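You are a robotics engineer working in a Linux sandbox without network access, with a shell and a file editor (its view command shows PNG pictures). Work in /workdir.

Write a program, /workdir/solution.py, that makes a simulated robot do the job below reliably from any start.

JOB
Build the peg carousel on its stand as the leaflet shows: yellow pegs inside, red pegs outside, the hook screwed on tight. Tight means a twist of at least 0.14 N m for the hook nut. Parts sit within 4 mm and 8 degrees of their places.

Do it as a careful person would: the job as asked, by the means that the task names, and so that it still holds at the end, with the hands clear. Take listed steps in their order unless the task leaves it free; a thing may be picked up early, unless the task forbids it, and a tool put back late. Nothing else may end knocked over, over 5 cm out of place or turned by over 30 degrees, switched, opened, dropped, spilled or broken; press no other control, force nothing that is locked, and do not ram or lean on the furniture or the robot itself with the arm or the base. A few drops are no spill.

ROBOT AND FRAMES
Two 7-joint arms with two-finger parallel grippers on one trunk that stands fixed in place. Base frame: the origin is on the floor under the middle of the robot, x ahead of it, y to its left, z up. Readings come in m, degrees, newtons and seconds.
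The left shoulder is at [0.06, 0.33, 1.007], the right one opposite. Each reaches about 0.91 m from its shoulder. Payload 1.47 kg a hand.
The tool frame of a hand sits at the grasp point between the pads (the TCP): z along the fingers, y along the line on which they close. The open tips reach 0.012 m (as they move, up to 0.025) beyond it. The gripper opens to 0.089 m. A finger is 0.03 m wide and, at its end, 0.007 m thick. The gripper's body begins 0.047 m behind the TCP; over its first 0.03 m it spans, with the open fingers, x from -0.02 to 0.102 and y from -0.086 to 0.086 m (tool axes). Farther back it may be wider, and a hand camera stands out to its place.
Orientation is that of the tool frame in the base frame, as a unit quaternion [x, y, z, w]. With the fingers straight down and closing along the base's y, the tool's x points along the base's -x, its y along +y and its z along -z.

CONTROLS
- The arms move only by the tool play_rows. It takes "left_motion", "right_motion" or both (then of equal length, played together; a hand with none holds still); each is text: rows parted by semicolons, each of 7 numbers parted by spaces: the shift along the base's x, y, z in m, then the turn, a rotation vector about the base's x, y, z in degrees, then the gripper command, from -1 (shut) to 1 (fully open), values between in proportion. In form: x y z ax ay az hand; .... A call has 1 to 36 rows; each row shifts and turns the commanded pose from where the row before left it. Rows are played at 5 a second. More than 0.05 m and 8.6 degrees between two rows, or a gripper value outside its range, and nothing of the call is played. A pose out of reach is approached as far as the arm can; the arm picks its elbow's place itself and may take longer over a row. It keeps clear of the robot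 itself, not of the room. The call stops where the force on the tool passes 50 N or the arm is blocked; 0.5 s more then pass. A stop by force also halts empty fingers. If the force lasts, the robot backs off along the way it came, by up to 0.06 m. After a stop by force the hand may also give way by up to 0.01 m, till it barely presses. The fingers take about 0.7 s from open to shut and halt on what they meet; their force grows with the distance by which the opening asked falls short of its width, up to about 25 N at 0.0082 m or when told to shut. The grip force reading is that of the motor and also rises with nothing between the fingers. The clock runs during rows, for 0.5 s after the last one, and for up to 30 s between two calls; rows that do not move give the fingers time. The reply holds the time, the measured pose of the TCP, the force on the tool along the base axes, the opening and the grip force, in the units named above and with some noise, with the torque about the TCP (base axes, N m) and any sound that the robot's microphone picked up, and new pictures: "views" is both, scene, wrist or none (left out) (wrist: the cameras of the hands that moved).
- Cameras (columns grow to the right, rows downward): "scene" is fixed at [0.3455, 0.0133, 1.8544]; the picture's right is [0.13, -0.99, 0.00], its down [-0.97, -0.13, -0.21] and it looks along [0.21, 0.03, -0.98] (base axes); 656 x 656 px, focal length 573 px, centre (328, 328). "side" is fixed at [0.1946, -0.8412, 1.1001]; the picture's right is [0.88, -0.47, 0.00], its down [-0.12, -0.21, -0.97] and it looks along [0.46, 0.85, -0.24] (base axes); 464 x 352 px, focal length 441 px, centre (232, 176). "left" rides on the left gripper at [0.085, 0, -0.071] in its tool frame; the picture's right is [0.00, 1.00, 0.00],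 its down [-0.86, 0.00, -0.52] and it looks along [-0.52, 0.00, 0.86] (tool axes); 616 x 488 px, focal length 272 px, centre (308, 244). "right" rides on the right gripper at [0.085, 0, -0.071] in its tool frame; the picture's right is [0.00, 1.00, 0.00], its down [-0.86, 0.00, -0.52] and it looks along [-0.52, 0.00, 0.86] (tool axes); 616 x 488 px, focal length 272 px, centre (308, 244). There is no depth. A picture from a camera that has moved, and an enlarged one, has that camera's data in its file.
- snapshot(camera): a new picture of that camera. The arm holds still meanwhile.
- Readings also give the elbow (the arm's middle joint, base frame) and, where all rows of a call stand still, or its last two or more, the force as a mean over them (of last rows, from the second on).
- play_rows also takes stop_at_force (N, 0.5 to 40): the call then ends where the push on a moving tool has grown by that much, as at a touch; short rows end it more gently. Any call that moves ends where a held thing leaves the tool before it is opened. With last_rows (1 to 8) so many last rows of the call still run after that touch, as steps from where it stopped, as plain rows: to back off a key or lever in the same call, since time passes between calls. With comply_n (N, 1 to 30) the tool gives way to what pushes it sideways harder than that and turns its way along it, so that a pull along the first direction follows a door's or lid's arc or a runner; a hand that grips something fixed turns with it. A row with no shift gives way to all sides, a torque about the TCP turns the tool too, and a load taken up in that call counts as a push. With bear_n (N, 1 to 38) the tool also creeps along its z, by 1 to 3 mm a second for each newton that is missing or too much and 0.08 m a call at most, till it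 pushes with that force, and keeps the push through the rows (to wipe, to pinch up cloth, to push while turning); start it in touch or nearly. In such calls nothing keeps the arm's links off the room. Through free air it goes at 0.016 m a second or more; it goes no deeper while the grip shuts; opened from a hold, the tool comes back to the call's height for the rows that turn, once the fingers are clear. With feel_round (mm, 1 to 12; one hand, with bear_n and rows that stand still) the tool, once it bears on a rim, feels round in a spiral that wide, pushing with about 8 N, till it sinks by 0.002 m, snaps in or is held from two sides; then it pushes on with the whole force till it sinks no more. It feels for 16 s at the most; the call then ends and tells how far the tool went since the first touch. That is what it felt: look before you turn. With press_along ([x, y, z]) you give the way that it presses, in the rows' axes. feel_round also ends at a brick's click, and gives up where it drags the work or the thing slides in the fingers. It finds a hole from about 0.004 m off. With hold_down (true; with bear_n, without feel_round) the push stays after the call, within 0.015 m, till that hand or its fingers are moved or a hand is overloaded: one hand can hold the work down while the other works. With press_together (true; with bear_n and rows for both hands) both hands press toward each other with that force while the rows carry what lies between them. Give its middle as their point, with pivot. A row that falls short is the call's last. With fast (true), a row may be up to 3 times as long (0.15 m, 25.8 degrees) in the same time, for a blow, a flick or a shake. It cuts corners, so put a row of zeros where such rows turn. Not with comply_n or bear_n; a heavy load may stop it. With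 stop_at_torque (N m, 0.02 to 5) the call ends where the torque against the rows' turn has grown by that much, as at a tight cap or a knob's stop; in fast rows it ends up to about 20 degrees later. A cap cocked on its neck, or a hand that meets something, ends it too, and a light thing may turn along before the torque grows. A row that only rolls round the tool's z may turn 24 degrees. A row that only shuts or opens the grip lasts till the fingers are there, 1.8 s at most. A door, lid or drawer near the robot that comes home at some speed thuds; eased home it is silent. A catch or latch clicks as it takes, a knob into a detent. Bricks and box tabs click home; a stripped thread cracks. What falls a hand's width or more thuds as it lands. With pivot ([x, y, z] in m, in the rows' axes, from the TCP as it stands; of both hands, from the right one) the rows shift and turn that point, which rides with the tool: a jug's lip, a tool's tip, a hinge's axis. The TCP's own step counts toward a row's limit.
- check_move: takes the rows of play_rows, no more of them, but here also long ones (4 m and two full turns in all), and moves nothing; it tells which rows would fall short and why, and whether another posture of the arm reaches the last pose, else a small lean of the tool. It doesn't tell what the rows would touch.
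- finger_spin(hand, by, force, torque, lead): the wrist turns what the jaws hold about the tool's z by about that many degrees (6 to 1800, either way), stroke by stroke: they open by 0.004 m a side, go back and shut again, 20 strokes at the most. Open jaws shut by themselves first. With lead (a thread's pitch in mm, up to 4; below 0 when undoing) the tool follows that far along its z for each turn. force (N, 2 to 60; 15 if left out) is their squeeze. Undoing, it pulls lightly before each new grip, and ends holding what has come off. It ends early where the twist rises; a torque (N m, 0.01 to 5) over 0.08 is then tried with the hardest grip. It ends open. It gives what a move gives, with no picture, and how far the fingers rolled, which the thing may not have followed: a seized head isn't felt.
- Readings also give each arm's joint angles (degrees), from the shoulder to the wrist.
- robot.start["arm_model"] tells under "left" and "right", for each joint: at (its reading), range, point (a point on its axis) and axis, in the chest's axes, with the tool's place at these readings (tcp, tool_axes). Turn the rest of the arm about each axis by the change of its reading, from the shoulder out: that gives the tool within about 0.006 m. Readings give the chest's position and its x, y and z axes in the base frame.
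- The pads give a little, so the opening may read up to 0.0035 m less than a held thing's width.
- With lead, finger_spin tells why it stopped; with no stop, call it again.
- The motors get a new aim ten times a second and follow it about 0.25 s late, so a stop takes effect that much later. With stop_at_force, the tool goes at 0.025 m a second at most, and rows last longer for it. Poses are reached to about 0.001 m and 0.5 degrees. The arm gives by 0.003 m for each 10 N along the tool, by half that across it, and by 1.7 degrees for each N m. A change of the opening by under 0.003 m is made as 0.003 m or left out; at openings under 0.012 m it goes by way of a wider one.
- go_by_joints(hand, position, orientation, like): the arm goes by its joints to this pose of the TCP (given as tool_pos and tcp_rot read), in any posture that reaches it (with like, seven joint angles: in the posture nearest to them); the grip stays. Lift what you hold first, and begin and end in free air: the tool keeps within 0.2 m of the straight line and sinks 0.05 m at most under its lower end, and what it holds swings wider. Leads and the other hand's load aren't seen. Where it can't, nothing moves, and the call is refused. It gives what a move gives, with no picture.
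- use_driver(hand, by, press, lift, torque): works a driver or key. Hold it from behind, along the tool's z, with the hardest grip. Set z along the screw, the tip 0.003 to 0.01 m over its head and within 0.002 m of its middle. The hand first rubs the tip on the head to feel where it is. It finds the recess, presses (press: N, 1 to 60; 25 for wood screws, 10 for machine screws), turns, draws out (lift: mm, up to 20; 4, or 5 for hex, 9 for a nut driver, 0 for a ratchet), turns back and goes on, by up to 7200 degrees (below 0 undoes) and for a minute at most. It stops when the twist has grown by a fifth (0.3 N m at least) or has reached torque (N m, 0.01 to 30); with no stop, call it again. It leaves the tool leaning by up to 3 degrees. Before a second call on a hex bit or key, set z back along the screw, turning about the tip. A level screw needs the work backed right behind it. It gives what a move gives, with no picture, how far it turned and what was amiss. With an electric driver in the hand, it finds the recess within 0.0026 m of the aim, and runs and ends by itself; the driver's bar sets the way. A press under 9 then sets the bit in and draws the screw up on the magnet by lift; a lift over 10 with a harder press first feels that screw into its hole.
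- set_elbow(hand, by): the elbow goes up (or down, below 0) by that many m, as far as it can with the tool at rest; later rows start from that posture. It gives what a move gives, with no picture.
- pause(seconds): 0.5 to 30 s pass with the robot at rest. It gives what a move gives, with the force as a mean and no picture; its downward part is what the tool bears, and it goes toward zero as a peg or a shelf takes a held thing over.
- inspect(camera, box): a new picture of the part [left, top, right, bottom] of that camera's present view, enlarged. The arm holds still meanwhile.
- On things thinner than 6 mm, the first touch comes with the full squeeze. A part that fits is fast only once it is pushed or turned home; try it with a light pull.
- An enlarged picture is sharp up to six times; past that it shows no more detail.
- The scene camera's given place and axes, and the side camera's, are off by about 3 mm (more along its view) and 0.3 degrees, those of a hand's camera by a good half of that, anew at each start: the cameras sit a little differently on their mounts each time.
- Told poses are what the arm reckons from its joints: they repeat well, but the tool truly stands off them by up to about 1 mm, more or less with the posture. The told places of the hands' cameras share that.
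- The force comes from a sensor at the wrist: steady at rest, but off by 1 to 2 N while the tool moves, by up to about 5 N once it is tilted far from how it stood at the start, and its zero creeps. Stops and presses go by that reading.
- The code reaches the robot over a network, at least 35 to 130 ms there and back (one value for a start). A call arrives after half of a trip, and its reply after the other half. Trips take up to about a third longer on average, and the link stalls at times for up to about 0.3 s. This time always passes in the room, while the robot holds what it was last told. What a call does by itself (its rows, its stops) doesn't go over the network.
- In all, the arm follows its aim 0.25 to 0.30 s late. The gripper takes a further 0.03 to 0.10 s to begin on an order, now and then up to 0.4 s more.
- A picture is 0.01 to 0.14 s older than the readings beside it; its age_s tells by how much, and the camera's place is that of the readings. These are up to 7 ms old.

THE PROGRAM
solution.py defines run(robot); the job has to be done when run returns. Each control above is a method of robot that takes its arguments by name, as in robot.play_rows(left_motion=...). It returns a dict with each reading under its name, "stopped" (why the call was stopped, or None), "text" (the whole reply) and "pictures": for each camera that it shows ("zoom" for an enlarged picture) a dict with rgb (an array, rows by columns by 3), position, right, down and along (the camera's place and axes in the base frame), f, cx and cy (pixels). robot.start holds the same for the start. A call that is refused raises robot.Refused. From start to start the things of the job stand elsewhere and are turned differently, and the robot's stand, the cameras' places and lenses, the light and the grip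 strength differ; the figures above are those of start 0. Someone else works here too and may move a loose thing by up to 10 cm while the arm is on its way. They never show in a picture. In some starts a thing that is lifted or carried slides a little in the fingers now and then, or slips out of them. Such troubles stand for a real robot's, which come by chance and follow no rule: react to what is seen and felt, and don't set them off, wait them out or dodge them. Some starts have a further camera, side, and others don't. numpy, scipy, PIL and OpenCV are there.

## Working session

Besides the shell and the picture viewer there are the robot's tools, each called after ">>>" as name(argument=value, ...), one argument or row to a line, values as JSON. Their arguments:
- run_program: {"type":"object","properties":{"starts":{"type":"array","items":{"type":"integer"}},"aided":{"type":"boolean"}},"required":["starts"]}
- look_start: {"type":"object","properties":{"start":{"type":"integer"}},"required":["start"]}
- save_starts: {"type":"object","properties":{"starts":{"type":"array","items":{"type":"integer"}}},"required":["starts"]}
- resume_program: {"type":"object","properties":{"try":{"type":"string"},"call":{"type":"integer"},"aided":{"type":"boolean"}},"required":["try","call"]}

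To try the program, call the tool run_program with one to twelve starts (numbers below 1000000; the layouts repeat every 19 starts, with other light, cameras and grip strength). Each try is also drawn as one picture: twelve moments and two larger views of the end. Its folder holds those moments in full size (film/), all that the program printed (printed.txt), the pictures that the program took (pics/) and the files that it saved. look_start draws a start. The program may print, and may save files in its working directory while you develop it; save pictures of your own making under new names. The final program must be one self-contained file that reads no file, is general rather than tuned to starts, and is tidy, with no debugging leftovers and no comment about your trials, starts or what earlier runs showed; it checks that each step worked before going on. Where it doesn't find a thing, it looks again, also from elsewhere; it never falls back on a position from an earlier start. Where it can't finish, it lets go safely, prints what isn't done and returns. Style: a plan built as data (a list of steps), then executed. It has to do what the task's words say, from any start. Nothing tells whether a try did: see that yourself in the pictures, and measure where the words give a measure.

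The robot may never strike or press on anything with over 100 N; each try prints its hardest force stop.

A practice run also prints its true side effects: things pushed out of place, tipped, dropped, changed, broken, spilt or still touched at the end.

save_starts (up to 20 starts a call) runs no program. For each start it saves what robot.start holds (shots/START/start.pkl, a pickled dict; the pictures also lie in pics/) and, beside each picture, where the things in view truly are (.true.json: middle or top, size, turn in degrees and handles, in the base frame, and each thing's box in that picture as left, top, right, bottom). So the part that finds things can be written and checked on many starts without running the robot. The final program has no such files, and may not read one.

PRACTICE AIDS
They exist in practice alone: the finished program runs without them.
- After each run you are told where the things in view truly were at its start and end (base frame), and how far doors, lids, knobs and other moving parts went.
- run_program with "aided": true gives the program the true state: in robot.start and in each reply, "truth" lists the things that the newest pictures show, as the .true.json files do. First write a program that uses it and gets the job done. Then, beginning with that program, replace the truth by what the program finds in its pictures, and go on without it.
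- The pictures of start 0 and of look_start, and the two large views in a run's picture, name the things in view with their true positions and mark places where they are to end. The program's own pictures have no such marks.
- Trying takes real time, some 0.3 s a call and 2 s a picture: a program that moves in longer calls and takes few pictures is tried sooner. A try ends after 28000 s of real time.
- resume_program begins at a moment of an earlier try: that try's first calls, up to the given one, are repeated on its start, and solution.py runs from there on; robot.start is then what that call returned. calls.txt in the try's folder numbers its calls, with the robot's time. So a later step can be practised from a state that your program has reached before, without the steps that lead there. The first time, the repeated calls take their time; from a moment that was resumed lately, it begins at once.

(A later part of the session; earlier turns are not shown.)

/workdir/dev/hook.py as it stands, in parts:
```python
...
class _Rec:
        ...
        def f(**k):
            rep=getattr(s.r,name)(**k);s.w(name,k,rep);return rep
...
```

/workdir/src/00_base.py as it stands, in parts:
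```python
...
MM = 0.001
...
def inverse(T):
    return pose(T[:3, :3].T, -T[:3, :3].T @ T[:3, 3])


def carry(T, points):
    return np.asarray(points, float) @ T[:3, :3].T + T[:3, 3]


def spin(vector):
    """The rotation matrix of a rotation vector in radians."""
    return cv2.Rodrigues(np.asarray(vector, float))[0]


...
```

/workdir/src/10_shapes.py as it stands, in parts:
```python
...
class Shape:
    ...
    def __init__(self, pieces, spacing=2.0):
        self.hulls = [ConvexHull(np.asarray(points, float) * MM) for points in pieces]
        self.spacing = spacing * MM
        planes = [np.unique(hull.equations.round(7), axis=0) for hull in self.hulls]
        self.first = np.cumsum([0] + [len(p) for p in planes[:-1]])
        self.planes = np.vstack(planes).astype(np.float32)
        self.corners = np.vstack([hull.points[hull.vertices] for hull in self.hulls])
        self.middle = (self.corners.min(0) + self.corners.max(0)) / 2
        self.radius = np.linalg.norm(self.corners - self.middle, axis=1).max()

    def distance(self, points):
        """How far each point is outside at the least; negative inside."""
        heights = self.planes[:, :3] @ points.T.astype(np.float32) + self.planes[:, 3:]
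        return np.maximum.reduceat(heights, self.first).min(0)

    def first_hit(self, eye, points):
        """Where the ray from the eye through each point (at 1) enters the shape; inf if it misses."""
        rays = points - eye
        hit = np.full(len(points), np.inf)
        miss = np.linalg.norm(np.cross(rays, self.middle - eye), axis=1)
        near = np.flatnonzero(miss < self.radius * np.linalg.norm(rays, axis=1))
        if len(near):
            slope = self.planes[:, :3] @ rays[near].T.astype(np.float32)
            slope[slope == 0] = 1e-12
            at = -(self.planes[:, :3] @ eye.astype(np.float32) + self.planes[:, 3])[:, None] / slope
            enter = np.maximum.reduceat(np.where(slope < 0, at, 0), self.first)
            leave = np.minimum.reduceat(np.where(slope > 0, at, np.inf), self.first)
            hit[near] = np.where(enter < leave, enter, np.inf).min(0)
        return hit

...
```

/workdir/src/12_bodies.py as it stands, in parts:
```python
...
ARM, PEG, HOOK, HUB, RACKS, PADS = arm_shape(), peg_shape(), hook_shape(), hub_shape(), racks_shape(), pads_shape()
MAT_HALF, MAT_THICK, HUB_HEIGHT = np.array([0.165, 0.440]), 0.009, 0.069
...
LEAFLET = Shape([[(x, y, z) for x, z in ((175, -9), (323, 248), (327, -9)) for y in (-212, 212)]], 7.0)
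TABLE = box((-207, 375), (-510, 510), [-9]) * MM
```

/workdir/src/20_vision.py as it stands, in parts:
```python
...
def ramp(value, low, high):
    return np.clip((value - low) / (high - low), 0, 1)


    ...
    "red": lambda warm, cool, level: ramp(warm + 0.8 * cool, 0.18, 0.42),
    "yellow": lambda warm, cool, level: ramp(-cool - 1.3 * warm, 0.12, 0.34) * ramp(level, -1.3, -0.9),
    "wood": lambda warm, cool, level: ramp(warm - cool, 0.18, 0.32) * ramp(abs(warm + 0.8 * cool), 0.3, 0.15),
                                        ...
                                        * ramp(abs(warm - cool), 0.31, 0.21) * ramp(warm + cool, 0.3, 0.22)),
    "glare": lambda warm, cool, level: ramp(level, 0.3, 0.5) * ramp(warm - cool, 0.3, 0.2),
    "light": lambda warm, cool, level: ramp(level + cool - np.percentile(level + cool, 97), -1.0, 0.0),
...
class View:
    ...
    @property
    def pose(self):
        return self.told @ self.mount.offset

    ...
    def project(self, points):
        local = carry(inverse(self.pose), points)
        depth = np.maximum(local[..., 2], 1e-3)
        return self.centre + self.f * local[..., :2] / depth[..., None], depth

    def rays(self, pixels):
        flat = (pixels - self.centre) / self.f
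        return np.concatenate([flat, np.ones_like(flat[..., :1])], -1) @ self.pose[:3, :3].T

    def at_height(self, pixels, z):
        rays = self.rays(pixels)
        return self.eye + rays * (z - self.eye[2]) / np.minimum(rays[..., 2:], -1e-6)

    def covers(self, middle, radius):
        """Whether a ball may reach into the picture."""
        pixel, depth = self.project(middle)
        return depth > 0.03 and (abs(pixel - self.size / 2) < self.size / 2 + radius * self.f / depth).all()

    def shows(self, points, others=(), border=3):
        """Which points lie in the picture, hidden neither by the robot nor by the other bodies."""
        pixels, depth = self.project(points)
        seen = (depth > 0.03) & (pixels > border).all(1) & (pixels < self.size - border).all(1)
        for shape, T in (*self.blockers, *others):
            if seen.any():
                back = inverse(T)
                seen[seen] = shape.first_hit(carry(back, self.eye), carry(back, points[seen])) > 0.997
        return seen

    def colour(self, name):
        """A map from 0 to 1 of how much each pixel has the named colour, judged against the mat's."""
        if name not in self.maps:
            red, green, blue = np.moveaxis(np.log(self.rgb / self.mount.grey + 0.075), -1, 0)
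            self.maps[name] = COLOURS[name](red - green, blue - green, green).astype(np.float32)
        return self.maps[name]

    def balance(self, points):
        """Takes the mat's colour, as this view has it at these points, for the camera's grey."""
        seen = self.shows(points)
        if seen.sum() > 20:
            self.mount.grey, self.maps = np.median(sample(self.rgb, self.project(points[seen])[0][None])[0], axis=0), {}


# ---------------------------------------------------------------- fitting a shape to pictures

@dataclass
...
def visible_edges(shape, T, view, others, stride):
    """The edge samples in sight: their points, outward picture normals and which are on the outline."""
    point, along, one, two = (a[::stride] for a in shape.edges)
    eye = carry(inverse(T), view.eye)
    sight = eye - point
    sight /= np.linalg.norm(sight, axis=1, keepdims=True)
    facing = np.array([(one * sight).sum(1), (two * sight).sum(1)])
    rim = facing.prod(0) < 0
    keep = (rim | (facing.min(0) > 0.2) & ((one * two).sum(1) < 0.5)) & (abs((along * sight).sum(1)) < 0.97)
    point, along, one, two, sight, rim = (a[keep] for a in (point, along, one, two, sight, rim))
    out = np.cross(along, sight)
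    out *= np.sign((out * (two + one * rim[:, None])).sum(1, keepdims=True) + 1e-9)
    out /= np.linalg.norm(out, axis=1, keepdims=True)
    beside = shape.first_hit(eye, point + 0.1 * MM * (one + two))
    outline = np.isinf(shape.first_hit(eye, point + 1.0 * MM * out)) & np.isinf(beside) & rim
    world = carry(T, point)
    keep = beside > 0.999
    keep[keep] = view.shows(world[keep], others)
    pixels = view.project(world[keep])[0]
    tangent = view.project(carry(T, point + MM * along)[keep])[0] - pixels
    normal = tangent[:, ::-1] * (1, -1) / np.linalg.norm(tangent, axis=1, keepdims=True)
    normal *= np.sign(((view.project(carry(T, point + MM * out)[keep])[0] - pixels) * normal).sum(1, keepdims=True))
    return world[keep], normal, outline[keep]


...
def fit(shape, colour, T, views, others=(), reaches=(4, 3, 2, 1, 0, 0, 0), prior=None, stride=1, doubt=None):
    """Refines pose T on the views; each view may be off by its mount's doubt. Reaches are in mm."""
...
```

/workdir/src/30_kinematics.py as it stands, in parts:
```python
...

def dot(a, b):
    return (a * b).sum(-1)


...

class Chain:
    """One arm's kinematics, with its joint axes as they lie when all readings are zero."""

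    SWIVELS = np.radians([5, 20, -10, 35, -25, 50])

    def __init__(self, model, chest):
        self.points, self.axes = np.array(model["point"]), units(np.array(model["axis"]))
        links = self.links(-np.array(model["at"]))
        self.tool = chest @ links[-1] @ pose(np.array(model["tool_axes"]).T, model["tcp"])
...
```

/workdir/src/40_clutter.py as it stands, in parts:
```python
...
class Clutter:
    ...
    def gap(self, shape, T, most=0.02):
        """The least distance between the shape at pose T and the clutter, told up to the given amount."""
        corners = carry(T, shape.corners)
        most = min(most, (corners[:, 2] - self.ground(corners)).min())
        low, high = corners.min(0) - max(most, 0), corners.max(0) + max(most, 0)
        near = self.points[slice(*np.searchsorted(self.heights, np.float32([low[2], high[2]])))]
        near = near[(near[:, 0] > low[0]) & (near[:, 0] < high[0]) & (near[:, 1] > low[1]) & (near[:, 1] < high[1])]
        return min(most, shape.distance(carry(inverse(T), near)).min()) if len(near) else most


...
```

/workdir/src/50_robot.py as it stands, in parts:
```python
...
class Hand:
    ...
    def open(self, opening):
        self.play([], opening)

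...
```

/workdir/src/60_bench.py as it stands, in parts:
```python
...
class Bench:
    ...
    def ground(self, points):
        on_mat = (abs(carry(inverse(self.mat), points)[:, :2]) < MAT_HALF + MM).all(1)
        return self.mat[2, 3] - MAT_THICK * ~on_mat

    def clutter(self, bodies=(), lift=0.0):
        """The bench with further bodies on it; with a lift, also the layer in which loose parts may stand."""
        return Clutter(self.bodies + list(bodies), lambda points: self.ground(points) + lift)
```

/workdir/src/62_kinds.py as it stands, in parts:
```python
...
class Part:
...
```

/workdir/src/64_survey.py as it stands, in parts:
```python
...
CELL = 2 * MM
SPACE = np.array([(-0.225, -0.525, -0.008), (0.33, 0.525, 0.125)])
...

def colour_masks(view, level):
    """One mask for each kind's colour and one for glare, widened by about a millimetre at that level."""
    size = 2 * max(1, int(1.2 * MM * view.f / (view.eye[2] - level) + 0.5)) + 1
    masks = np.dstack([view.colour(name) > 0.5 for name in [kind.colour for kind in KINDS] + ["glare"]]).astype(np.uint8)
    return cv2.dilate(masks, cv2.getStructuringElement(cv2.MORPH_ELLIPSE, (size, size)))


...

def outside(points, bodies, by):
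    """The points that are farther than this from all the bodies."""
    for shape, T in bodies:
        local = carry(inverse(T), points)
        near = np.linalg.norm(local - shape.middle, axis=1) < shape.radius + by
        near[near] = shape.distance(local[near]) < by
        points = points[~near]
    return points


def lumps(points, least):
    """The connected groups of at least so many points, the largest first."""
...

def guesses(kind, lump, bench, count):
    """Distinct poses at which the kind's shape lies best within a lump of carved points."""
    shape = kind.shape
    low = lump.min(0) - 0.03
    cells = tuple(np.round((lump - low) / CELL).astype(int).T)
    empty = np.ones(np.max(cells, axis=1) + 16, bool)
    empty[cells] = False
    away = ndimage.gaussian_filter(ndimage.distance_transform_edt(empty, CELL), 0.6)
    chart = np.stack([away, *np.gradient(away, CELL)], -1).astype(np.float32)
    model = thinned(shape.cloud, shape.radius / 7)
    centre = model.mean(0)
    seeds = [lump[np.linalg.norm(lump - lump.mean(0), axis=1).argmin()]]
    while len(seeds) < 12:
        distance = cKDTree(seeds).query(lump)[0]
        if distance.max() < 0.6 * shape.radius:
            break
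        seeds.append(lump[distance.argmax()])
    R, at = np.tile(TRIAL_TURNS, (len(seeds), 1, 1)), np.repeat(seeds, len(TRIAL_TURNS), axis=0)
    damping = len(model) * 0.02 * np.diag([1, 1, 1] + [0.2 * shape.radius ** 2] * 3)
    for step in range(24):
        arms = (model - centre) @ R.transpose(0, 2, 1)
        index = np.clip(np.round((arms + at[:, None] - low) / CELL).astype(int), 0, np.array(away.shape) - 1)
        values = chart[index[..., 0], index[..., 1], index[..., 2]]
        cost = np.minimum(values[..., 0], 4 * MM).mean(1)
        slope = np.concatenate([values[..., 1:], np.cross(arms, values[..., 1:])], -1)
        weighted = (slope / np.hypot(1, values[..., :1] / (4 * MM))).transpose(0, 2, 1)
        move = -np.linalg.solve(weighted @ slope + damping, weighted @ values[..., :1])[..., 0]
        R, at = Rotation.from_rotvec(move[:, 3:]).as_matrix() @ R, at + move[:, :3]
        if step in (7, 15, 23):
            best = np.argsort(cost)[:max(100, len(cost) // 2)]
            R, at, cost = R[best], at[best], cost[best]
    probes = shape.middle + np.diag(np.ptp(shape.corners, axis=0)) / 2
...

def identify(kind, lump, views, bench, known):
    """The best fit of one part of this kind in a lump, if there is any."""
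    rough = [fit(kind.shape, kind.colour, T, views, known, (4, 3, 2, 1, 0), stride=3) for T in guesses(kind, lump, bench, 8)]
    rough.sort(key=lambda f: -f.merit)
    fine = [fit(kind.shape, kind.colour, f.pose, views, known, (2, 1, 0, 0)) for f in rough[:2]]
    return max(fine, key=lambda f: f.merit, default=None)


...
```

View /workdir/dev/m1.png

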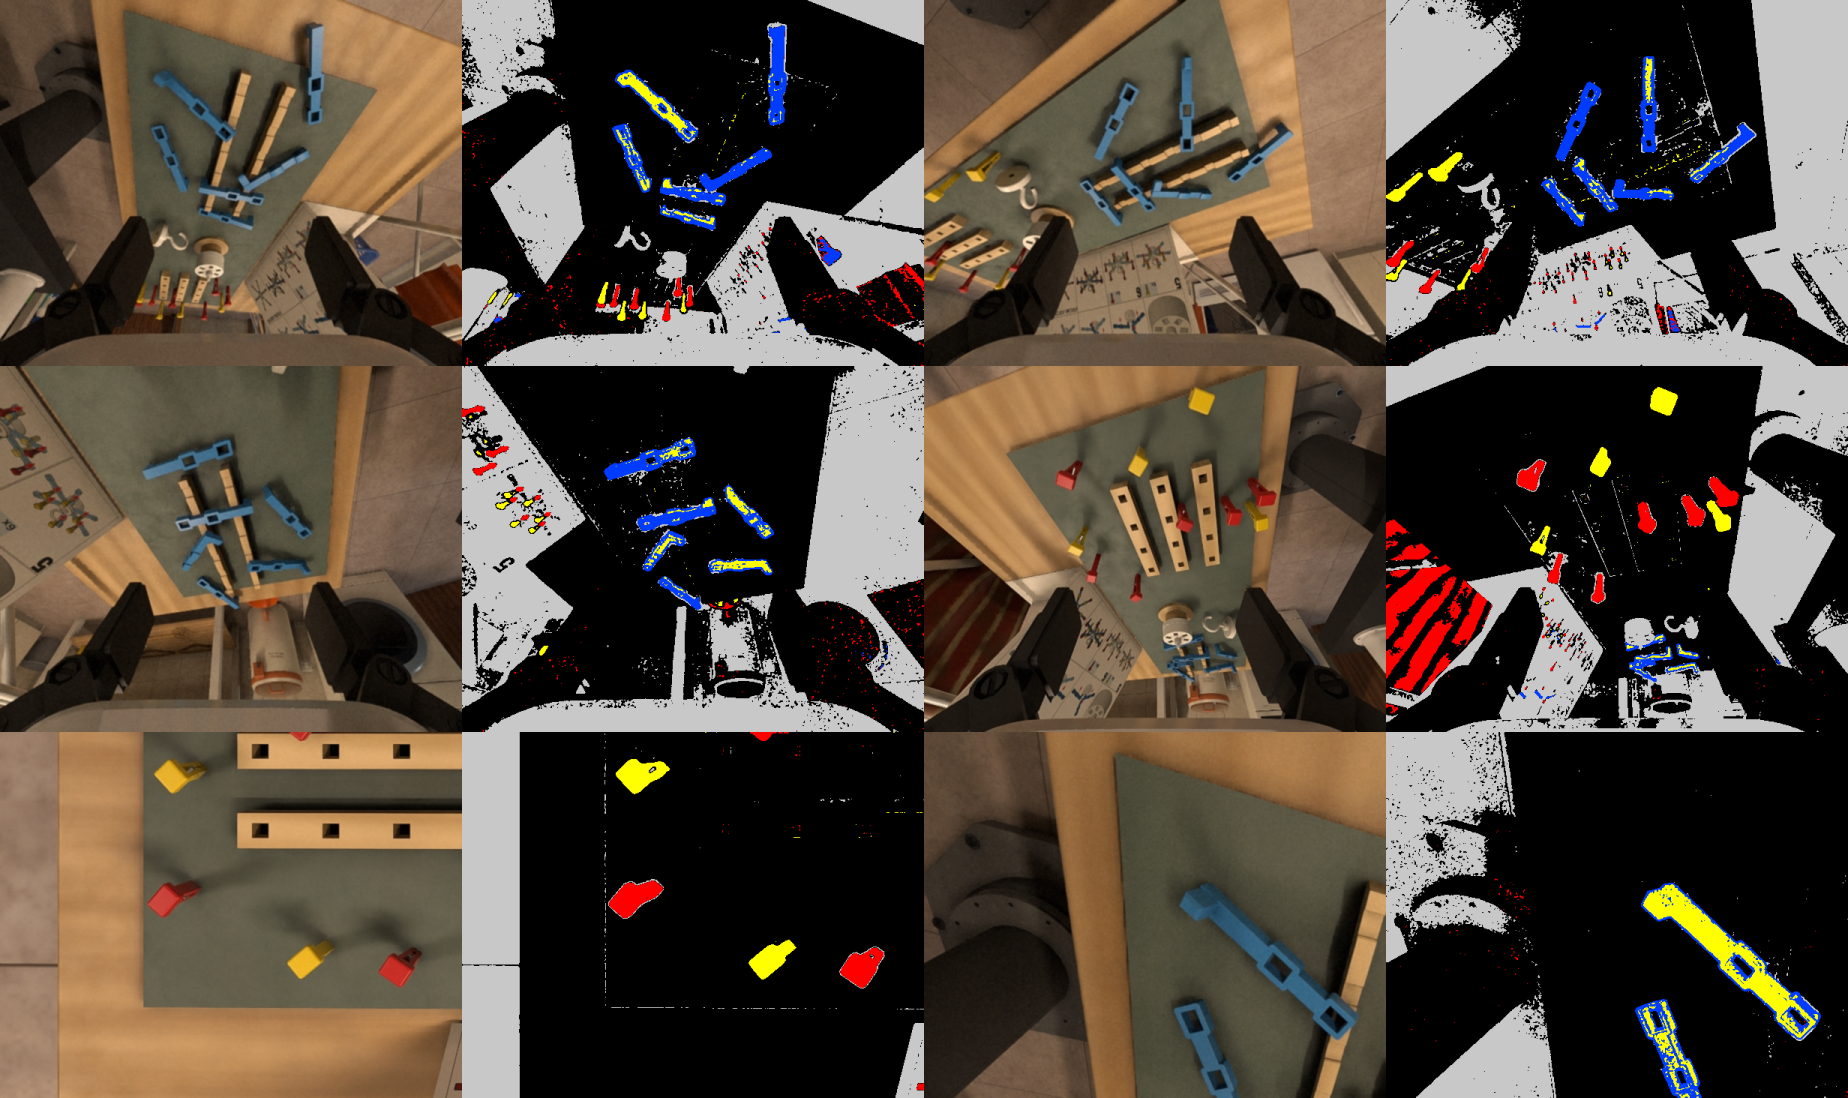

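```bash
cd /workdir && python - <<'E'
s=open('/workdir/src/20_vision.py').read()
s=s.replace("ramp(-cool - 1.3 * warm, 0.12, 0.34)","ramp(-cool - 1.3 * abs(warm), 0.12, 0.34)")
s=s.replace('''    "glare":''','''    "bench": lambda warm, cool, level: np.maximum(ramp(np.hypot(warm, cool) + np.maximum(warm + cool, 0), 0.14, 0.1),
                                                  ramp(warm - cool, 0.33, 0.39) * ramp(abs(warm + 0.8 * cool), 0.25, 0.15)),
    "glare":''')
s=s.replace('''        for shape, T in (*self.blockers, *others):
            if seen.any():
                back = inverse(T)
                seen[seen] = shape.first_hit(carry(back, self.eye), carry(back, points[seen])) > 0.997
        return seen
''','''        if seen.any():
            eye, sights = self.eye, points[seen] - self.eye
            ray = sights.mean(0)
            spread = np.sqrt(dot(sights - ray, sights - ray).max())
            for shape, T in (*self.blockers, *others):
                middle = T[:3, :3] @ shape.middle + T[:3, 3] - eye
                aside = middle - ray * min(max(middle @ ray / (ray @ ray), 0), 1)
                if aside @ aside < (shape.radius + spread) ** 2:
                    seen[seen] = shape.first_hit(within(T, eye), within(T, points[seen])) > 0.997
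        return seen

    def paint(self, mask, body, value, margin):
        """Fills the body's outline, widened by a margin in metres, into a mask."""
        shape, T = body
        for hull in shape.hulls:
            pixels, depth = self.project(carry(T, hull.points[hull.vertices]))
            if depth.min() > 0.03:
                outline = cv2.convexHull(pixels.astype(np.int32))
                cv2.fillConvexPoly(mask, outline, value)
                cv2.polylines(mask, [outline], True, value, 1 + int(2 * margin * self.f / depth.min()))
''')
s=s.replace("local = carry(inverse(self.pose), points)","local = within(self.pose, points)").replace("eye = carry(inverse(T), view.eye)","eye = within(T, view.eye)")
open('/workdir/src/20_vision.py','w').write(s)
s=open('/workdir/src/30_kinematics.py').read()
a=s.index('def dot(');b=s.index('class Chain');blk=s[a:b];s=s[:a]+s[b:]
open('/workdir/src/30_kinematics.py','w').write(s)
s=open('/workdir/src/00_base.py').read()
s=s.replace('def pose(',blk.replace("(a * b).sum(-1)",'np.einsum("...i,...i", a, b)')+'def pose(',1)
s=s.replace('def spin(','''def within(T, points):
    """The points as the frame T has them."""
    return (np.asarray(points, float) - T[:3, 3]) @ T[:3, :3]


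def spin(''')
open('/workdir/src/00_base.py','w').write(s)
s=open('/workdir/src/10_shapes.py').read()
a=s.index('        miss = np.linalg');b=s.index('        return hit')
s=s[:a]+'''        middle = self.middle - eye
        near = np.flatnonzero((rays @ middle) ** 2 > (middle @ middle - self.radius ** 2) * dot(rays, rays))
        if len(near):
            slope = self.planes[:, :3] @ rays[near].T.astype(np.float32)
            slope[slope == 0] = 1e-12
            at = -(self.planes[:, :3] @ eye.astype(np.float32) + self.planes[:, 3])[:, None] / slope
            enter, leave = np.where(slope < 0, at, 0), np.where(slope > 0, at, np.inf)
            enter, leave = np.array([(enter[rows].max(0), leave[rows].min(0)) for rows in self.rows]).transpose(1, 0, 2)
            hit[near] = np.where(enter < leave, enter, np.inf).min(0)
'''+s[b:]
s=s.replace('''        self.first = np.cumsum([0] + [len(p) for p in planes[:-1]])
''','''        self.rows = [slice(*ends) for ends in itertools.pairwise(np.cumsum([0] + [len(p) for p in planes]))]
''').replace("return np.maximum.reduceat(heights, self.first).min(0)","return np.min([heights[rows].max(0) for rows in self.rows], axis=0)")
open('/workdir/src/10_shapes.py','w').write(s)
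for f in('40_clutter','60_bench'):
    s=open(f'/workdir/src/{f}.py').read()
    s=s.replace("carry(inverse(T), near)","within(T, near)").replace("carry(inverse(self.mat), points)","within(self.mat, points)")
    open(f'/workdir/src/{f}.py','w').write(s)
s=open('/workdir/src/60_bench.py').read()
s=s.replace('''    def clutter(''','''    def over_table(self, points):
        """Which points are over the table, leaving out what the leaflet covers."""
        x, y, _ = np.moveaxis(within(self.mat, points), -1, 0)
        return (x > TABLE[0, 0]) & (x < TABLE[-1, 0]) & (abs(y) < TABLE[-1, 1]) & ((x < 0.172) | (abs(y) > 0.215))

    def clutter(''')
open('/workdir/src/60_bench.py','w').write(s)

s=open('/workdir/src/64_survey.py').read()
a=s.index('def colour_masks(');b=s.index('def outside(')
s=s[:a]+'''class Chart:
    """One view's masks for one kind: pixels of its colour, those not yet explained, and those that are background."""

    def __init__(self, view, kind, bench):
        def mask(*names):
            return cv2.dilate(np.any([view.colour(name) > 0.5 for name in names], axis=0).astype(np.uint8), disc)

        size = 2 * int(1.0 * MM * view.f / (view.eye[2] - bench.mat[2, 3])) + 1
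        disc = cv2.getStructuringElement(cv2.MORPH_ELLIPSE, (size, size))
        self.view, self.coloured = view, mask(kind.colour)
        if kind.colour == "white":
            pixels = np.indices(view.size[::-1] // 4)[::-1].transpose(1, 2, 0) * 4 + 2.0
            table = bench.over_table(view.at_height(pixels, bench.mat[2, 3] - MAT_THICK)).astype(np.uint8)
            self.coloured &= cv2.resize(table, self.coloured.shape[::-1], interpolation=cv2.INTER_NEAREST)
            view.paint(self.coloured, (LEAFLET, bench.mat), 0, 3 * MM)
            self.coloured = cv2.morphologyEx(self.coloured, cv2.MORPH_OPEN, np.ones((size + 2, size + 2)))
            self.background = cv2.erode((view.colour("bench") > 0.5).astype(np.uint8), disc) & ~mask("white")
        else:
            self.background = 1 - mask("blue", "yellow", "red", "glare")
        self.fresh = self.coloured.copy()

    def tells(self, mask, points, known):
        """Which points this view shows, sharply enough, on the pixels of the mask."""
        pixels, depth = self.view.project(points)
        column, row = np.clip(pixels, 0, self.view.size - 1).astype(int).T
        hit = (mask[row, column] > 0) & (depth < 2 * MM * self.view.f)
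        hit[hit] = self.view.shows(points[hit], known)
        return hit


def carve(charts, bench, known):
    """The points over the table that two views have in the colour and none shows as background."""
    origin = bench.mat @ pose(None, SPACE[0])
    nx, ny, nz = ((SPACE[1] - SPACE[0]) / CELL).astype(int)
    votes = np.zeros((nz, nx, ny), np.uint8)
    for chart in charts:
        view = chart.view
        lens = np.array([[view.f, 0, view.centre[0] - 0.5], [0, view.f, view.centre[1] - 0.5], [0, 0, 1]])
        x, y, z, at = (lens @ (inverse(view.pose) @ origin)[:3]).T
        for level in range(nz if chart.fresh.any() else 0):
            warp = np.column_stack([y * CELL, x * CELL, at + z * CELL * level])
            votes[level] += cv2.warpPerspective(chart.coloured, warp, (ny, nx), flags=cv2.INTER_NEAREST | cv2.WARP_INVERSE_MAP)
    points = carry(origin, np.argwhere(votes >= 2)[:, [1, 2, 0]] * CELL)
    points = points[points[:, 2] > bench.ground(points)]
    for chart in charts:
        points = points[~chart.tells(chart.background, points, known)]
    return outside(points, known, 0)


def unexplained(points, charts, known):
    """The points that two views show on coloured pixels which no known thing accounts for."""
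    return points[sum(chart.tells(chart.fresh, points, known).astype(int) for chart in charts) >= 2]


'''+s[b:]
s=s.replace("local = carry(inverse(T), points)","local = within(T, points)")
s=s.replace('''def guesses(kind, lump, bench, count):
    """Distinct poses at which the kind's shape lies best within a lump of carved points."""
    shape = kind.shape
    low = lump.min(0) - 0.03
    cells = tuple(np.round((lump - low) / CELL).astype(int).T)
    empty = np.ones(np.max(cells, axis=1) + 16, bool)
    empty[cells] = False
''','''def guesses(kind, lump, solid, bench, count):
    """Distinct poses, at a lump of the carved solid, at which the kind's shape lies best within that solid."""
    shape = kind.shape
    low, high = lump.min(0) - shape.radius, lump.max(0) + shape.radius
    empty = np.ones(((high - low) / CELL).astype(int) + 2, bool)
    empty[tuple(np.round((solid[((solid > low) & (solid < high)).all(1)] - low) / CELL).astype(int).T)] = False
''')
s=s.replace('''        index = np.clip(np.round((arms + at[:, None] - low) / CELL).astype(int), 0, np.array(away.shape) - 1)
        values = chart[index[..., 0], index[..., 1], index[..., 2]]
''','''        index = ((arms + (at - low)[:, None]) / CELL + 0.5).astype(int).transpose(2, 0, 1)
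        values = chart.reshape(-1, 4)[np.ravel_multi_index(index, away.shape, mode="clip")]
''')
a=s.index('def identify(')
s=s[:a]+'''def best_fit(kind, poses, views, known):
    """The best fit of the kind's shape from several first guesses, if there is any."""
    rough = [fit(kind.shape, kind.colour, T, views, known, (4, 3, 2, 1, 0), stride=3) for T in poses]
    rough.sort(key=lambda f: -f.merit)
    fine = [fit(kind.shape, kind.colour, f.pose, views, known, (2, 1, 0, 0)) for f in rough[:2]]
    return max(fine, key=lambda f: f.merit, default=None)


def find_parts(views, bench, placed):
    """The loose parts that the views show, the surest of each kind first; placed are the bodies that are not loose."""
    known, parts = bench.bodies + placed, []
    for kind in KINDS:
        charts, found = [Chart(view, kind, bench) for view in views], []
        for chart, body in itertools.product(charts, [(HUB, bench.hub)] + placed):
            chart.view.paint(chart.fresh, body, 0, 1.5 * MM)
        solid = carve(charts, bench, known)
        waiting = [solid]
        while waiting:
            lump, *others = lumps(unexplained(waiting.pop(), charts, known), 100) or [None]
            waiting += others[::-1]
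            best = lump is not None and best_fit(kind, guesses(kind, lump, solid, bench, 8), views, known)
            if best and best.score > 0.4:
                found.append(Part(kind, best.pose, best.score))
                known.append(found[-1].body)
                for chart in charts:
                    chart.view.paint(chart.fresh, known[-1], 0, 2 * MM)
                rest = outside(lump, known[-1:], 2 * MM)
                waiting += [rest] if len(rest) < len(lump) - 50 else []
        parts += sorted(found, key=lambda part: -part.score)
    return parts
'''
open('/workdir/src/64_survey.py','w').write(s)
E
timeout 500 python dev/t_cal.py | grep -v hub
```

```text
   8.7s hook [] arm [81, 83, 86, 89, 89, 94] yellow peg [78, 80, 85, 87, 88, 93] red peg [82, 86, 88, 92, 96, 98]
   12.5s hook [89] arm [68, 87, 88, 88, 91, 93] yellow peg [76, 77, 86, 86, 88, 90] red peg [42, 52, 84, 86, 89, 92, 95, 95]
   10.8s hook [90] arm [74, 85, 86, 86, 90, 92] yellow peg [75, 77, 81, 83, 92, 95] red peg [82, 84, 90, 92, 93, 94, 96]
   12.2s hook [70] arm [63, 68, 68, 74, 75, 76] yellow peg [87, 88, 89, 90, 95, 97] red peg [89, 90, 91, 92, 95, 95]
   10.2s hook [74] arm [73, 85, 85, 86, 90, 92] yellow peg [84, 85, 85, 87, 88, 92] red peg [50, 90, 92, 92, 94, 96, 98]
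   11.3s hook [88] arm [91, 91, 91, 92, 94, 95] yellow peg [73, 83, 87, 95, 95, 96] red peg [91, 94, 95, 96, 97, 97]
   9.8s hook [81] arm [83, 84, 85, 87, 90] yellow peg [64, 72, 76, 78, 85, 87] red peg [71, 73, 88, 88, 91, 95]
```

```bash
cd /workdir && ls src dev runs && wc -l src/* && cat src/00_base.py src/10_shapes.py src/12_bodies.py
```

```text
dev:
build.sh
col.pkl
common.py
dimfit.py
dims0.py
dims1.py
dims2.py
grid.py
hook.py
hubs.pkl
kin0.py
m0.png
m1.png
mont.py
ortho_all.py
p0.pkl
p1.pkl
t_cal.py
t_kin.py
x1.py
x2.py
x3.py
x4.py
xlib.py

runs:
002_start0
003_start0
004_start0
005_start0
006_start0
007_start0
008_start14
008_start16
008_start17
008_start2
008_start6
008_start7

src:
00_base.py
10_shapes.py
12_bodies.py
20_vision.py
30_kinematics.py
40_clutter.py
50_robot.py
60_bench.py
62_kinds.py
64_survey.py
  125 src/00_base.py
  149 src/10_shapes.py
   49 src/12_bodies.py
  307 src/20_vision.py
   76 src/30_kinematics.py
   45 src/40_clutter.py
  189 src/50_robot.py
   34 src/60_bench.py
   34 src/62_kinds.py
  155 src/64_survey.py
 1163 total
"""Builds the peg carousel: six arms into the hub, the hook nut onto its stud, then the pegs.

Every part is found by fitting its shape to the pictures, picked with a grip that also suits its
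place (passed from hand to hand where it lies the wrong way round), measured again in the fingers,
set in by touch and looked at afterwards. Lengths are in metres, the parts' drawings in millimetres.
"""
import itertools
from dataclasses import dataclass, field
from functools import cached_property, lru_cache

import cv2
import numpy as np
from scipy import ndimage
from scipy.spatial import ConvexHull, cKDTree
from scipy.spatial.transform import Rotation

MM = 0.001
UP = np.array([0.0, 0.0, 1.0])
HANDS = ("left", "right")
OTHER = {"left": "right", "right": "left"}


class Setback(Exception):
    """A step did not work; it can be tried again after a new look."""


# ---------------------------------------------------------------- poses (4 x 4 matrices)

def unit(v):
    return np.asarray(v, float) / np.linalg.norm(v)


def dot(a, b):
    return np.einsum("...i,...i", a, b)


def units(v):
    return v / np.maximum(np.linalg.norm(v, axis=-1, keepdims=True), 1e-9)


def pose(rotation=None, position=(0, 0, 0)):
    T = np.eye(4)
    T[:3, 3] = position
    if rotation is not None:
        T[:3, :3] = rotation
    return T


def inverse(T):
    return pose(T[:3, :3].T, -T[:3, :3].T @ T[:3, 3])


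def carry(T, points):
    return np.asarray(points, float) @ T[:3, :3].T + T[:3, 3]


def within(T, points):
    """The points as the frame T has them."""
    return (np.asarray(points, float) - T[:3, 3]) @ T[:3, :3]


def spin(vector):
    """The rotation matrix of a rotation vector in radians."""
    return cv2.Rodrigues(np.asarray(vector, float))[0]


def turn(yaw=0.0, pitch=0.0, roll=0.0):
    """Turns about z, then the new y, then the new x, in degrees."""
    a, b, c = np.radians([yaw, pitch, roll])
    return spin([0, 0, a]) @ spin([0, b, 0]) @ spin([c, 0, 0])


def turn_between(A, B):
    """The rotation vector, in base axes, that takes orientation A to B."""
    return Rotation.from_matrix(B[:3, :3] @ A[:3, :3].T).as_rotvec()


def degrees_between(A, B):
    return np.degrees(np.linalg.norm(turn_between(A, B)))


def shifted(T, by):
    return pose(T[:3, :3], T[:3, 3] + by)


def raised(T, by):
    return shifted(T, UP * by)


def nudged(T, twist):
    """T shifted and turned about its own origin, both in base axes."""
    return pose(spin(twist[3:]) @ T[:3, :3], T[:3, 3] + twist[:3])


def twist_between(A, B):
    return np.r_[B[:3, 3] - A[:3, 3], turn_between(A, B)]


def blend(A, B, share):
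    return nudged(A, share * twist_between(A, B))


def cross_matrix(v):
    return np.array([[0, -v[2], v[1]], [v[2], 0, -v[0]], [-v[1], v[0], 0]])


def twist_map(frame, point):
    """Takes a twist of a frame, in its own axes, to the twist in base axes of a point riding on it."""
    R = frame[:3, :3]
    return np.block([[R, -cross_matrix(point - frame[:3, 3]) @ R], [np.zeros((3, 3)), R]])


def stiffness(shift, degrees):
    """The inverse covariance of a pose that is known to within these amounts."""
    spread = np.r_[np.broadcast_to(shift, 3), np.radians(np.broadcast_to(degrees, 3))]
    return np.diag(spread ** -2.0)


def heading(v):
    return np.degrees(np.arctan2(v[1], v[0]))


def lean(v):
    """Degrees between a unit vector and straight up."""
    return np.degrees(np.arccos(np.clip(v[2], -1, 1)))


# ---------------------------------------------------------------- shapes

class Shape:
    """A union of convex pieces, each given by the points (in mm) that span it."""

    def __init__(self, pieces, spacing=2.0):
        self.hulls = [ConvexHull(np.asarray(points, float) * MM) for points in pieces]
        self.spacing = spacing * MM
        planes = [np.unique(hull.equations.round(7), axis=0) for hull in self.hulls]
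        self.rows = [slice(*ends) for ends in itertools.pairwise(np.cumsum([0] + [len(p) for p in planes]))]
        self.planes = np.vstack(planes).astype(np.float32)
        self.corners = np.vstack([hull.points[hull.vertices] for hull in self.hulls])
        self.middle = (self.corners.min(0) + self.corners.max(0)) / 2
        self.radius = np.linalg.norm(self.corners - self.middle, axis=1).max()

    def distance(self, points):
        """How far each point is outside at the least; negative inside."""
        heights = self.planes[:, :3] @ points.T.astype(np.float32) + self.planes[:, 3:]
        return np.min([heights[rows].max(0) for rows in self.rows], axis=0)

    def first_hit(self, eye, points):
        """Where the ray from the eye through each point (at 1) enters the shape; inf if it misses."""
        rays = points - eye
        hit = np.full(len(points), np.inf)
        middle = self.middle - eye
        near = np.flatnonzero((rays @ middle) ** 2 > (middle @ middle - self.radius ** 2) * dot(rays, rays))
        if len(near):
            slope = self.planes[:, :3] @ rays[near].T.astype(np.float32)
            slope[slope == 0] = 1e-12
            at = -(self.planes[:, :3] @ eye.astype(np.float32) + self.planes[:, 3])[:, None] / slope
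            enter, leave = np.where(slope < 0, at, 0), np.where(slope > 0, at, np.inf)
            enter, leave = np.array([(enter[rows].max(0), leave[rows].min(0)) for rows in self.rows]).transpose(1, 0, 2)
            hit[near] = np.where(enter < leave, enter, np.inf).min(0)
        return hit

    @cached_property
    def edges(self):
        """Samples along the outer edges: point, direction and the normals of both faces."""
        samples = []
        for hull in self.hulls:
            for face, neighbours in enumerate(hull.neighbors):
                for corner, other in enumerate(neighbours):
                    one, two = hull.equations[face, :3], hull.equations[other, :3]
                    if other < face or one @ two > 0.9999:
                        continue
                    a, b = hull.points[np.delete(hull.simplices[face], corner)]
                    count = int(np.linalg.norm(b - a) / self.spacing + 0.63)
                    samples += [(a + (b - a) * (k + 0.5) / count, unit(b - a), one, two) for k in range(count)]
        point, along, one, two = np.array(samples).transpose(1, 0, 2)
        free = np.ones(len(point), bool)
        for face, other in ((one, two), (two, one)):
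            inward = face * (face * other).sum(1, keepdims=True) - other
            inward /= np.linalg.norm(inward, axis=1, keepdims=True)
            free &= self.distance(point + 0.05 * MM * face + 0.1 * MM * inward) > 0
        return point[free], along[free], one[free], two[free]

    @cached_property
    def cloud(self):
        """Points that cover the surface, about one and a half spacings apart."""
        points = []
        for hull in self.hulls:
            for a, b, c in hull.points[hull.simplices]:
                n = int(max(map(np.linalg.norm, (b - a, c - a, c - b))) / self.spacing) + 1
                i, j = np.triu_indices(n + 1)
                points.append(a + np.outer(i, b - a) / n + np.outer(j - i, c - a) / n)
        points = np.vstack(points)
        points = points[self.distance(points) > -0.05 * MM]
        outermost = np.argsort(-np.linalg.norm(points - self.middle, axis=1))
        return thinned(points[outermost], 1.5 * self.spacing)


def thinned(points, cell):
    return points[np.unique(np.floor(points / cell + 0.5), axis=0, return_index=True)[1]]


def box(xs, ys, zs):
    return np.array(list(itertools.product(xs, ys, zs)), float)


def circle(radius, sides, start=0.0, end=360.0):
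    angles = np.radians(np.linspace(start, end, sides + 1))
    return radius * np.c_[np.cos(angles), np.sin(angles)]


def ball(radius, step):
    return radius * np.array([turn(a, b)[:, 0] for a in range(0, 360, step) for b in range(-90, 91, step)])


def prism(outline, zs):
    return np.array([(x, y, z) for x, y in outline for z in zs], float)


def lathe(profile, sides=32):
    return np.vstack([prism(circle(radius, sides)[:-1], [z]) for radius, z in profile])


def arm_shape(bar=6.0, high=12.0, back=7.0, inner=54.0, outer=100.0, hole=(7.9, 5.8), frame=(11.5, 9.5),
              tenon=(6.0, 4.5, 20.0), lead=(1.5, 1.5, 3.0)):
    """Origin where the tenon meets the bar; x along the bar, z up."""
    pieces = [box((-back, inner - hole[0]), (-bar, bar), (0, high)),
              box((inner + hole[0], outer - hole[0]), (-bar, bar), (0, high)),
              np.vstack([box((-tenon[0], tenon[0]), (-tenon[1], tenon[1]), (lead[2] - tenon[2], 1)),
                         box((lead[0] - tenon[0], tenon[0] - lead[0]), (lead[1] - tenon[1], tenon[1] - lead[1]), [-tenon[2]])])]
    corner = np.array(frame) - 2 + circle(2, 2, 0, 90)
    rim = np.vstack([corner * sign for sign in itertools.product((1, -1), repeat=2)])
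    for middle, axis, sign in itertools.product((inner, outer), (0, 1), (1, -1)):
        wall = rim.copy()
        wall[:, axis] = sign * np.maximum(rim[:, axis], hole[axis])
        pieces.append(prism(wall + (middle, 0), (0, high)))
    return Shape(pieces)


def peg_shape(head=(10.0, 8.0, 11.0), radius=2.0, half=4.5, top=7.35, waist=(5.0, 30.0), toe=(5.0, 44.0),
              tip=(3.4, 50.0)):
    """Origin under the head's middle; x along the head's long side, z up."""
    core = box((radius - head[0], head[0] - radius), (radius - head[1], head[1] - radius), (radius, head[2] - radius))
    sections = [box((-w, w), (-half, half), [-z]) for w, z in ((top, -1), waist, toe, tip)]
    return Shape([(core[:, None] + ball(radius, 30)).reshape(-1, 3), np.vstack(sections[:2]), np.vstack(sections[1:])], 1.5)


def hook_shape(disc=(27.0, 12.0), boss=(11.0, 22.0), wire=3.5, stem=34.5, ring=(0.0, 56.5, 19.0), span=(-60.0, 190.5), bevel=1.2):
    """Origin under the disc's middle; z along the stem, x toward the ring's closed side."""
    arc = circle(ring[2], 12, *span) + ring[:2]
    path = np.vstack([(0, boss[1] - 1), (0, stem), arc])
    steps = np.diff(path, axis=0)
    steps /= np.linalg.norm(steps, axis=1, keepdims=True)
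    ways = np.vstack([steps[:1], steps[1:] + steps[:-1], steps[-1:]])
    hoops = [[(x - u * way[1], v, z + u * way[0]) for u, v in circle(wire, 12)[:-1]]
             for (x, z), way in zip(path, map(unit, ways))]
    return Shape([lathe([(disc[0] - bevel, 0), (disc[0], bevel), (disc[0], disc[1] - bevel), (disc[0] - bevel, disc[1])]),
                  lathe([(boss[0], disc[1] - 1), (boss[0], boss[1] - 1), (boss[0] - 1, boss[1])], 16),
                  *[a + b for a, b in zip(hoops, hoops[1:])]], 2.0)


def hub_shape(radius=34.0, at=22.0, slot=(6.4, 4.9), boss=(8.0, 12.0), stud=(4.0, 23.0), deep=69.0):
    """Origin in the middle of the top face; x toward a slot. Its edges are the rims of that face."""
    shape = Shape([lathe([(radius, -35), (radius, 0)], 48), lathe([(boss[0], -1), boss], 16),
                   lathe([(stud[0], 0), stud], 12), lathe([(26, -deep), (26, -30)], 16),
                   lathe([(44, -deep), (44, 9 - deep)], 24)])
    samples = [(radius * turn(a)[:, 0], turn(a)[:, 1], UP, turn(a)[:, 0]) for a in range(0, 360, 5)]
    for place, side, share in itertools.product(range(0, 360, 60), range(4), np.linspace(-0.75, 0.75, 6)):
        out, along = turn(place + 90 * side).T[:2]
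        point = at * turn(place)[:, 0] + slot[side % 2] * out + share * slot[1 - side % 2] * along
        samples.append((point, along, UP, -out))
    point, *directions = np.array(samples).transpose(1, 0, 2)
    shape.edges = (point * MM, *directions)
    return shape


def finger_tip(opening):
    """How far the fingertips reach beyond the TCP at this opening, both in mm."""
    return np.sqrt(57.7 ** 2 - (opening / 2 - 8) ** 2) - 32.7


@lru_cache(None)
def gripper_shape(opening, whole=True):
    """The gripper in its tool frame at an opening in whole mm; if not whole, only what its camera sees."""
    out = min(50, 86 - opening / 2)
    linkage = [(x, y, z) for x in (-8, 8) for y, z in ((4, -45), (17, -45), (30, -60), (out, -72), (out, -105), (4, -105))]
    finger = [box((-15, 15), (0, 7), (-38, 0)), box((-8, 8), (1, 13), (-45, -12)), box((-14, 14), (0, 17), (-51, -37)),
              np.array(linkage, float)]
    pieces = [(piece + (0, opening / 2, finger_tip(opening))) * (1, side, 1) for piece in finger for side in (1, -1)]
    pieces.append(np.vstack([box((-20, 29), (-50, 50), [-45]), box((-37, 37), (-50, 50), [-150])]))
    if whole:
        pieces += [box((-57, -30), (-18, 18), (-124, -79)), box((72, 112), (-22, 22), (-104, -60)),
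                   np.vstack([box((75, 95), (-12, 12), [-85]), box([30], (-12, 12), (-135, -105))]),
                   lathe([(44, -150), (56, -290)], 8)]
    return Shape(pieces, 4.0)


def pads_shape():
    """The ends of the wide open fingers, as the hand's camera sees them."""
    shape = Shape([box((-14, 16), (44.45 * side, 51 * side), (-26, 10)) for side in (1, -1)], 1.0)
    shape.edges = tuple(column[shape.edges[0][:, 2] > -0.01] for column in shape.edges)
    return shape


def racks_shape(rails=(10.5, 291.5, 29.5, 128.0, 6.1, 25.5), blocks=(-28.0, -268.0, 58.2, 95.3, 13.0, 19.5)):
    """The two rails for the arms and the three blocks for the pegs, from the middle of the mat's top."""
    return Shape([box((x + k * apart - half, x + k * apart + half), (y - long, y + long), (0, high))
                  for (x, y, apart, long, half, high), ks in ((rails, (-1, 1)), (blocks, (-1, 0, 1))) for k in ks], 2.5)


def hub_face(points):
    """Which points, in the hub's frame, lie over its top face."""
    angle = (np.arctan2(points[:, 1], points[:, 0]) + np.pi / 6) % (np.pi / 3) - np.pi / 6
    radius = np.hypot(points[:, 0], points[:, 1]) / MM
    return (radius < 34) & ((abs(radius * np.cos(angle) - 22) > 6.4) | (abs(radius * np.sin(angle)) > 4.9))


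ARM, PEG, HOOK, HUB, RACKS, PADS = arm_shape(), peg_shape(), hook_shape(), hub_shape(), racks_shape(), pads_shape()
MAT_HALF, MAT_THICK, HUB_HEIGHT = np.array([0.165, 0.440]), 0.009, 0.069
MAT = Shape([box((-165, 165), (-440, 440), (-9, 0))], 3.0)
MAT.cloud = MAT.edges[0]
LEAFLET = Shape([[(x, y, z) for x, z in ((175, -9), (323, 248), (327, -9)) for y in (-212, 212)]], 7.0)
TABLE = box((-207, 375), (-510, 510), [-9]) * MM
```

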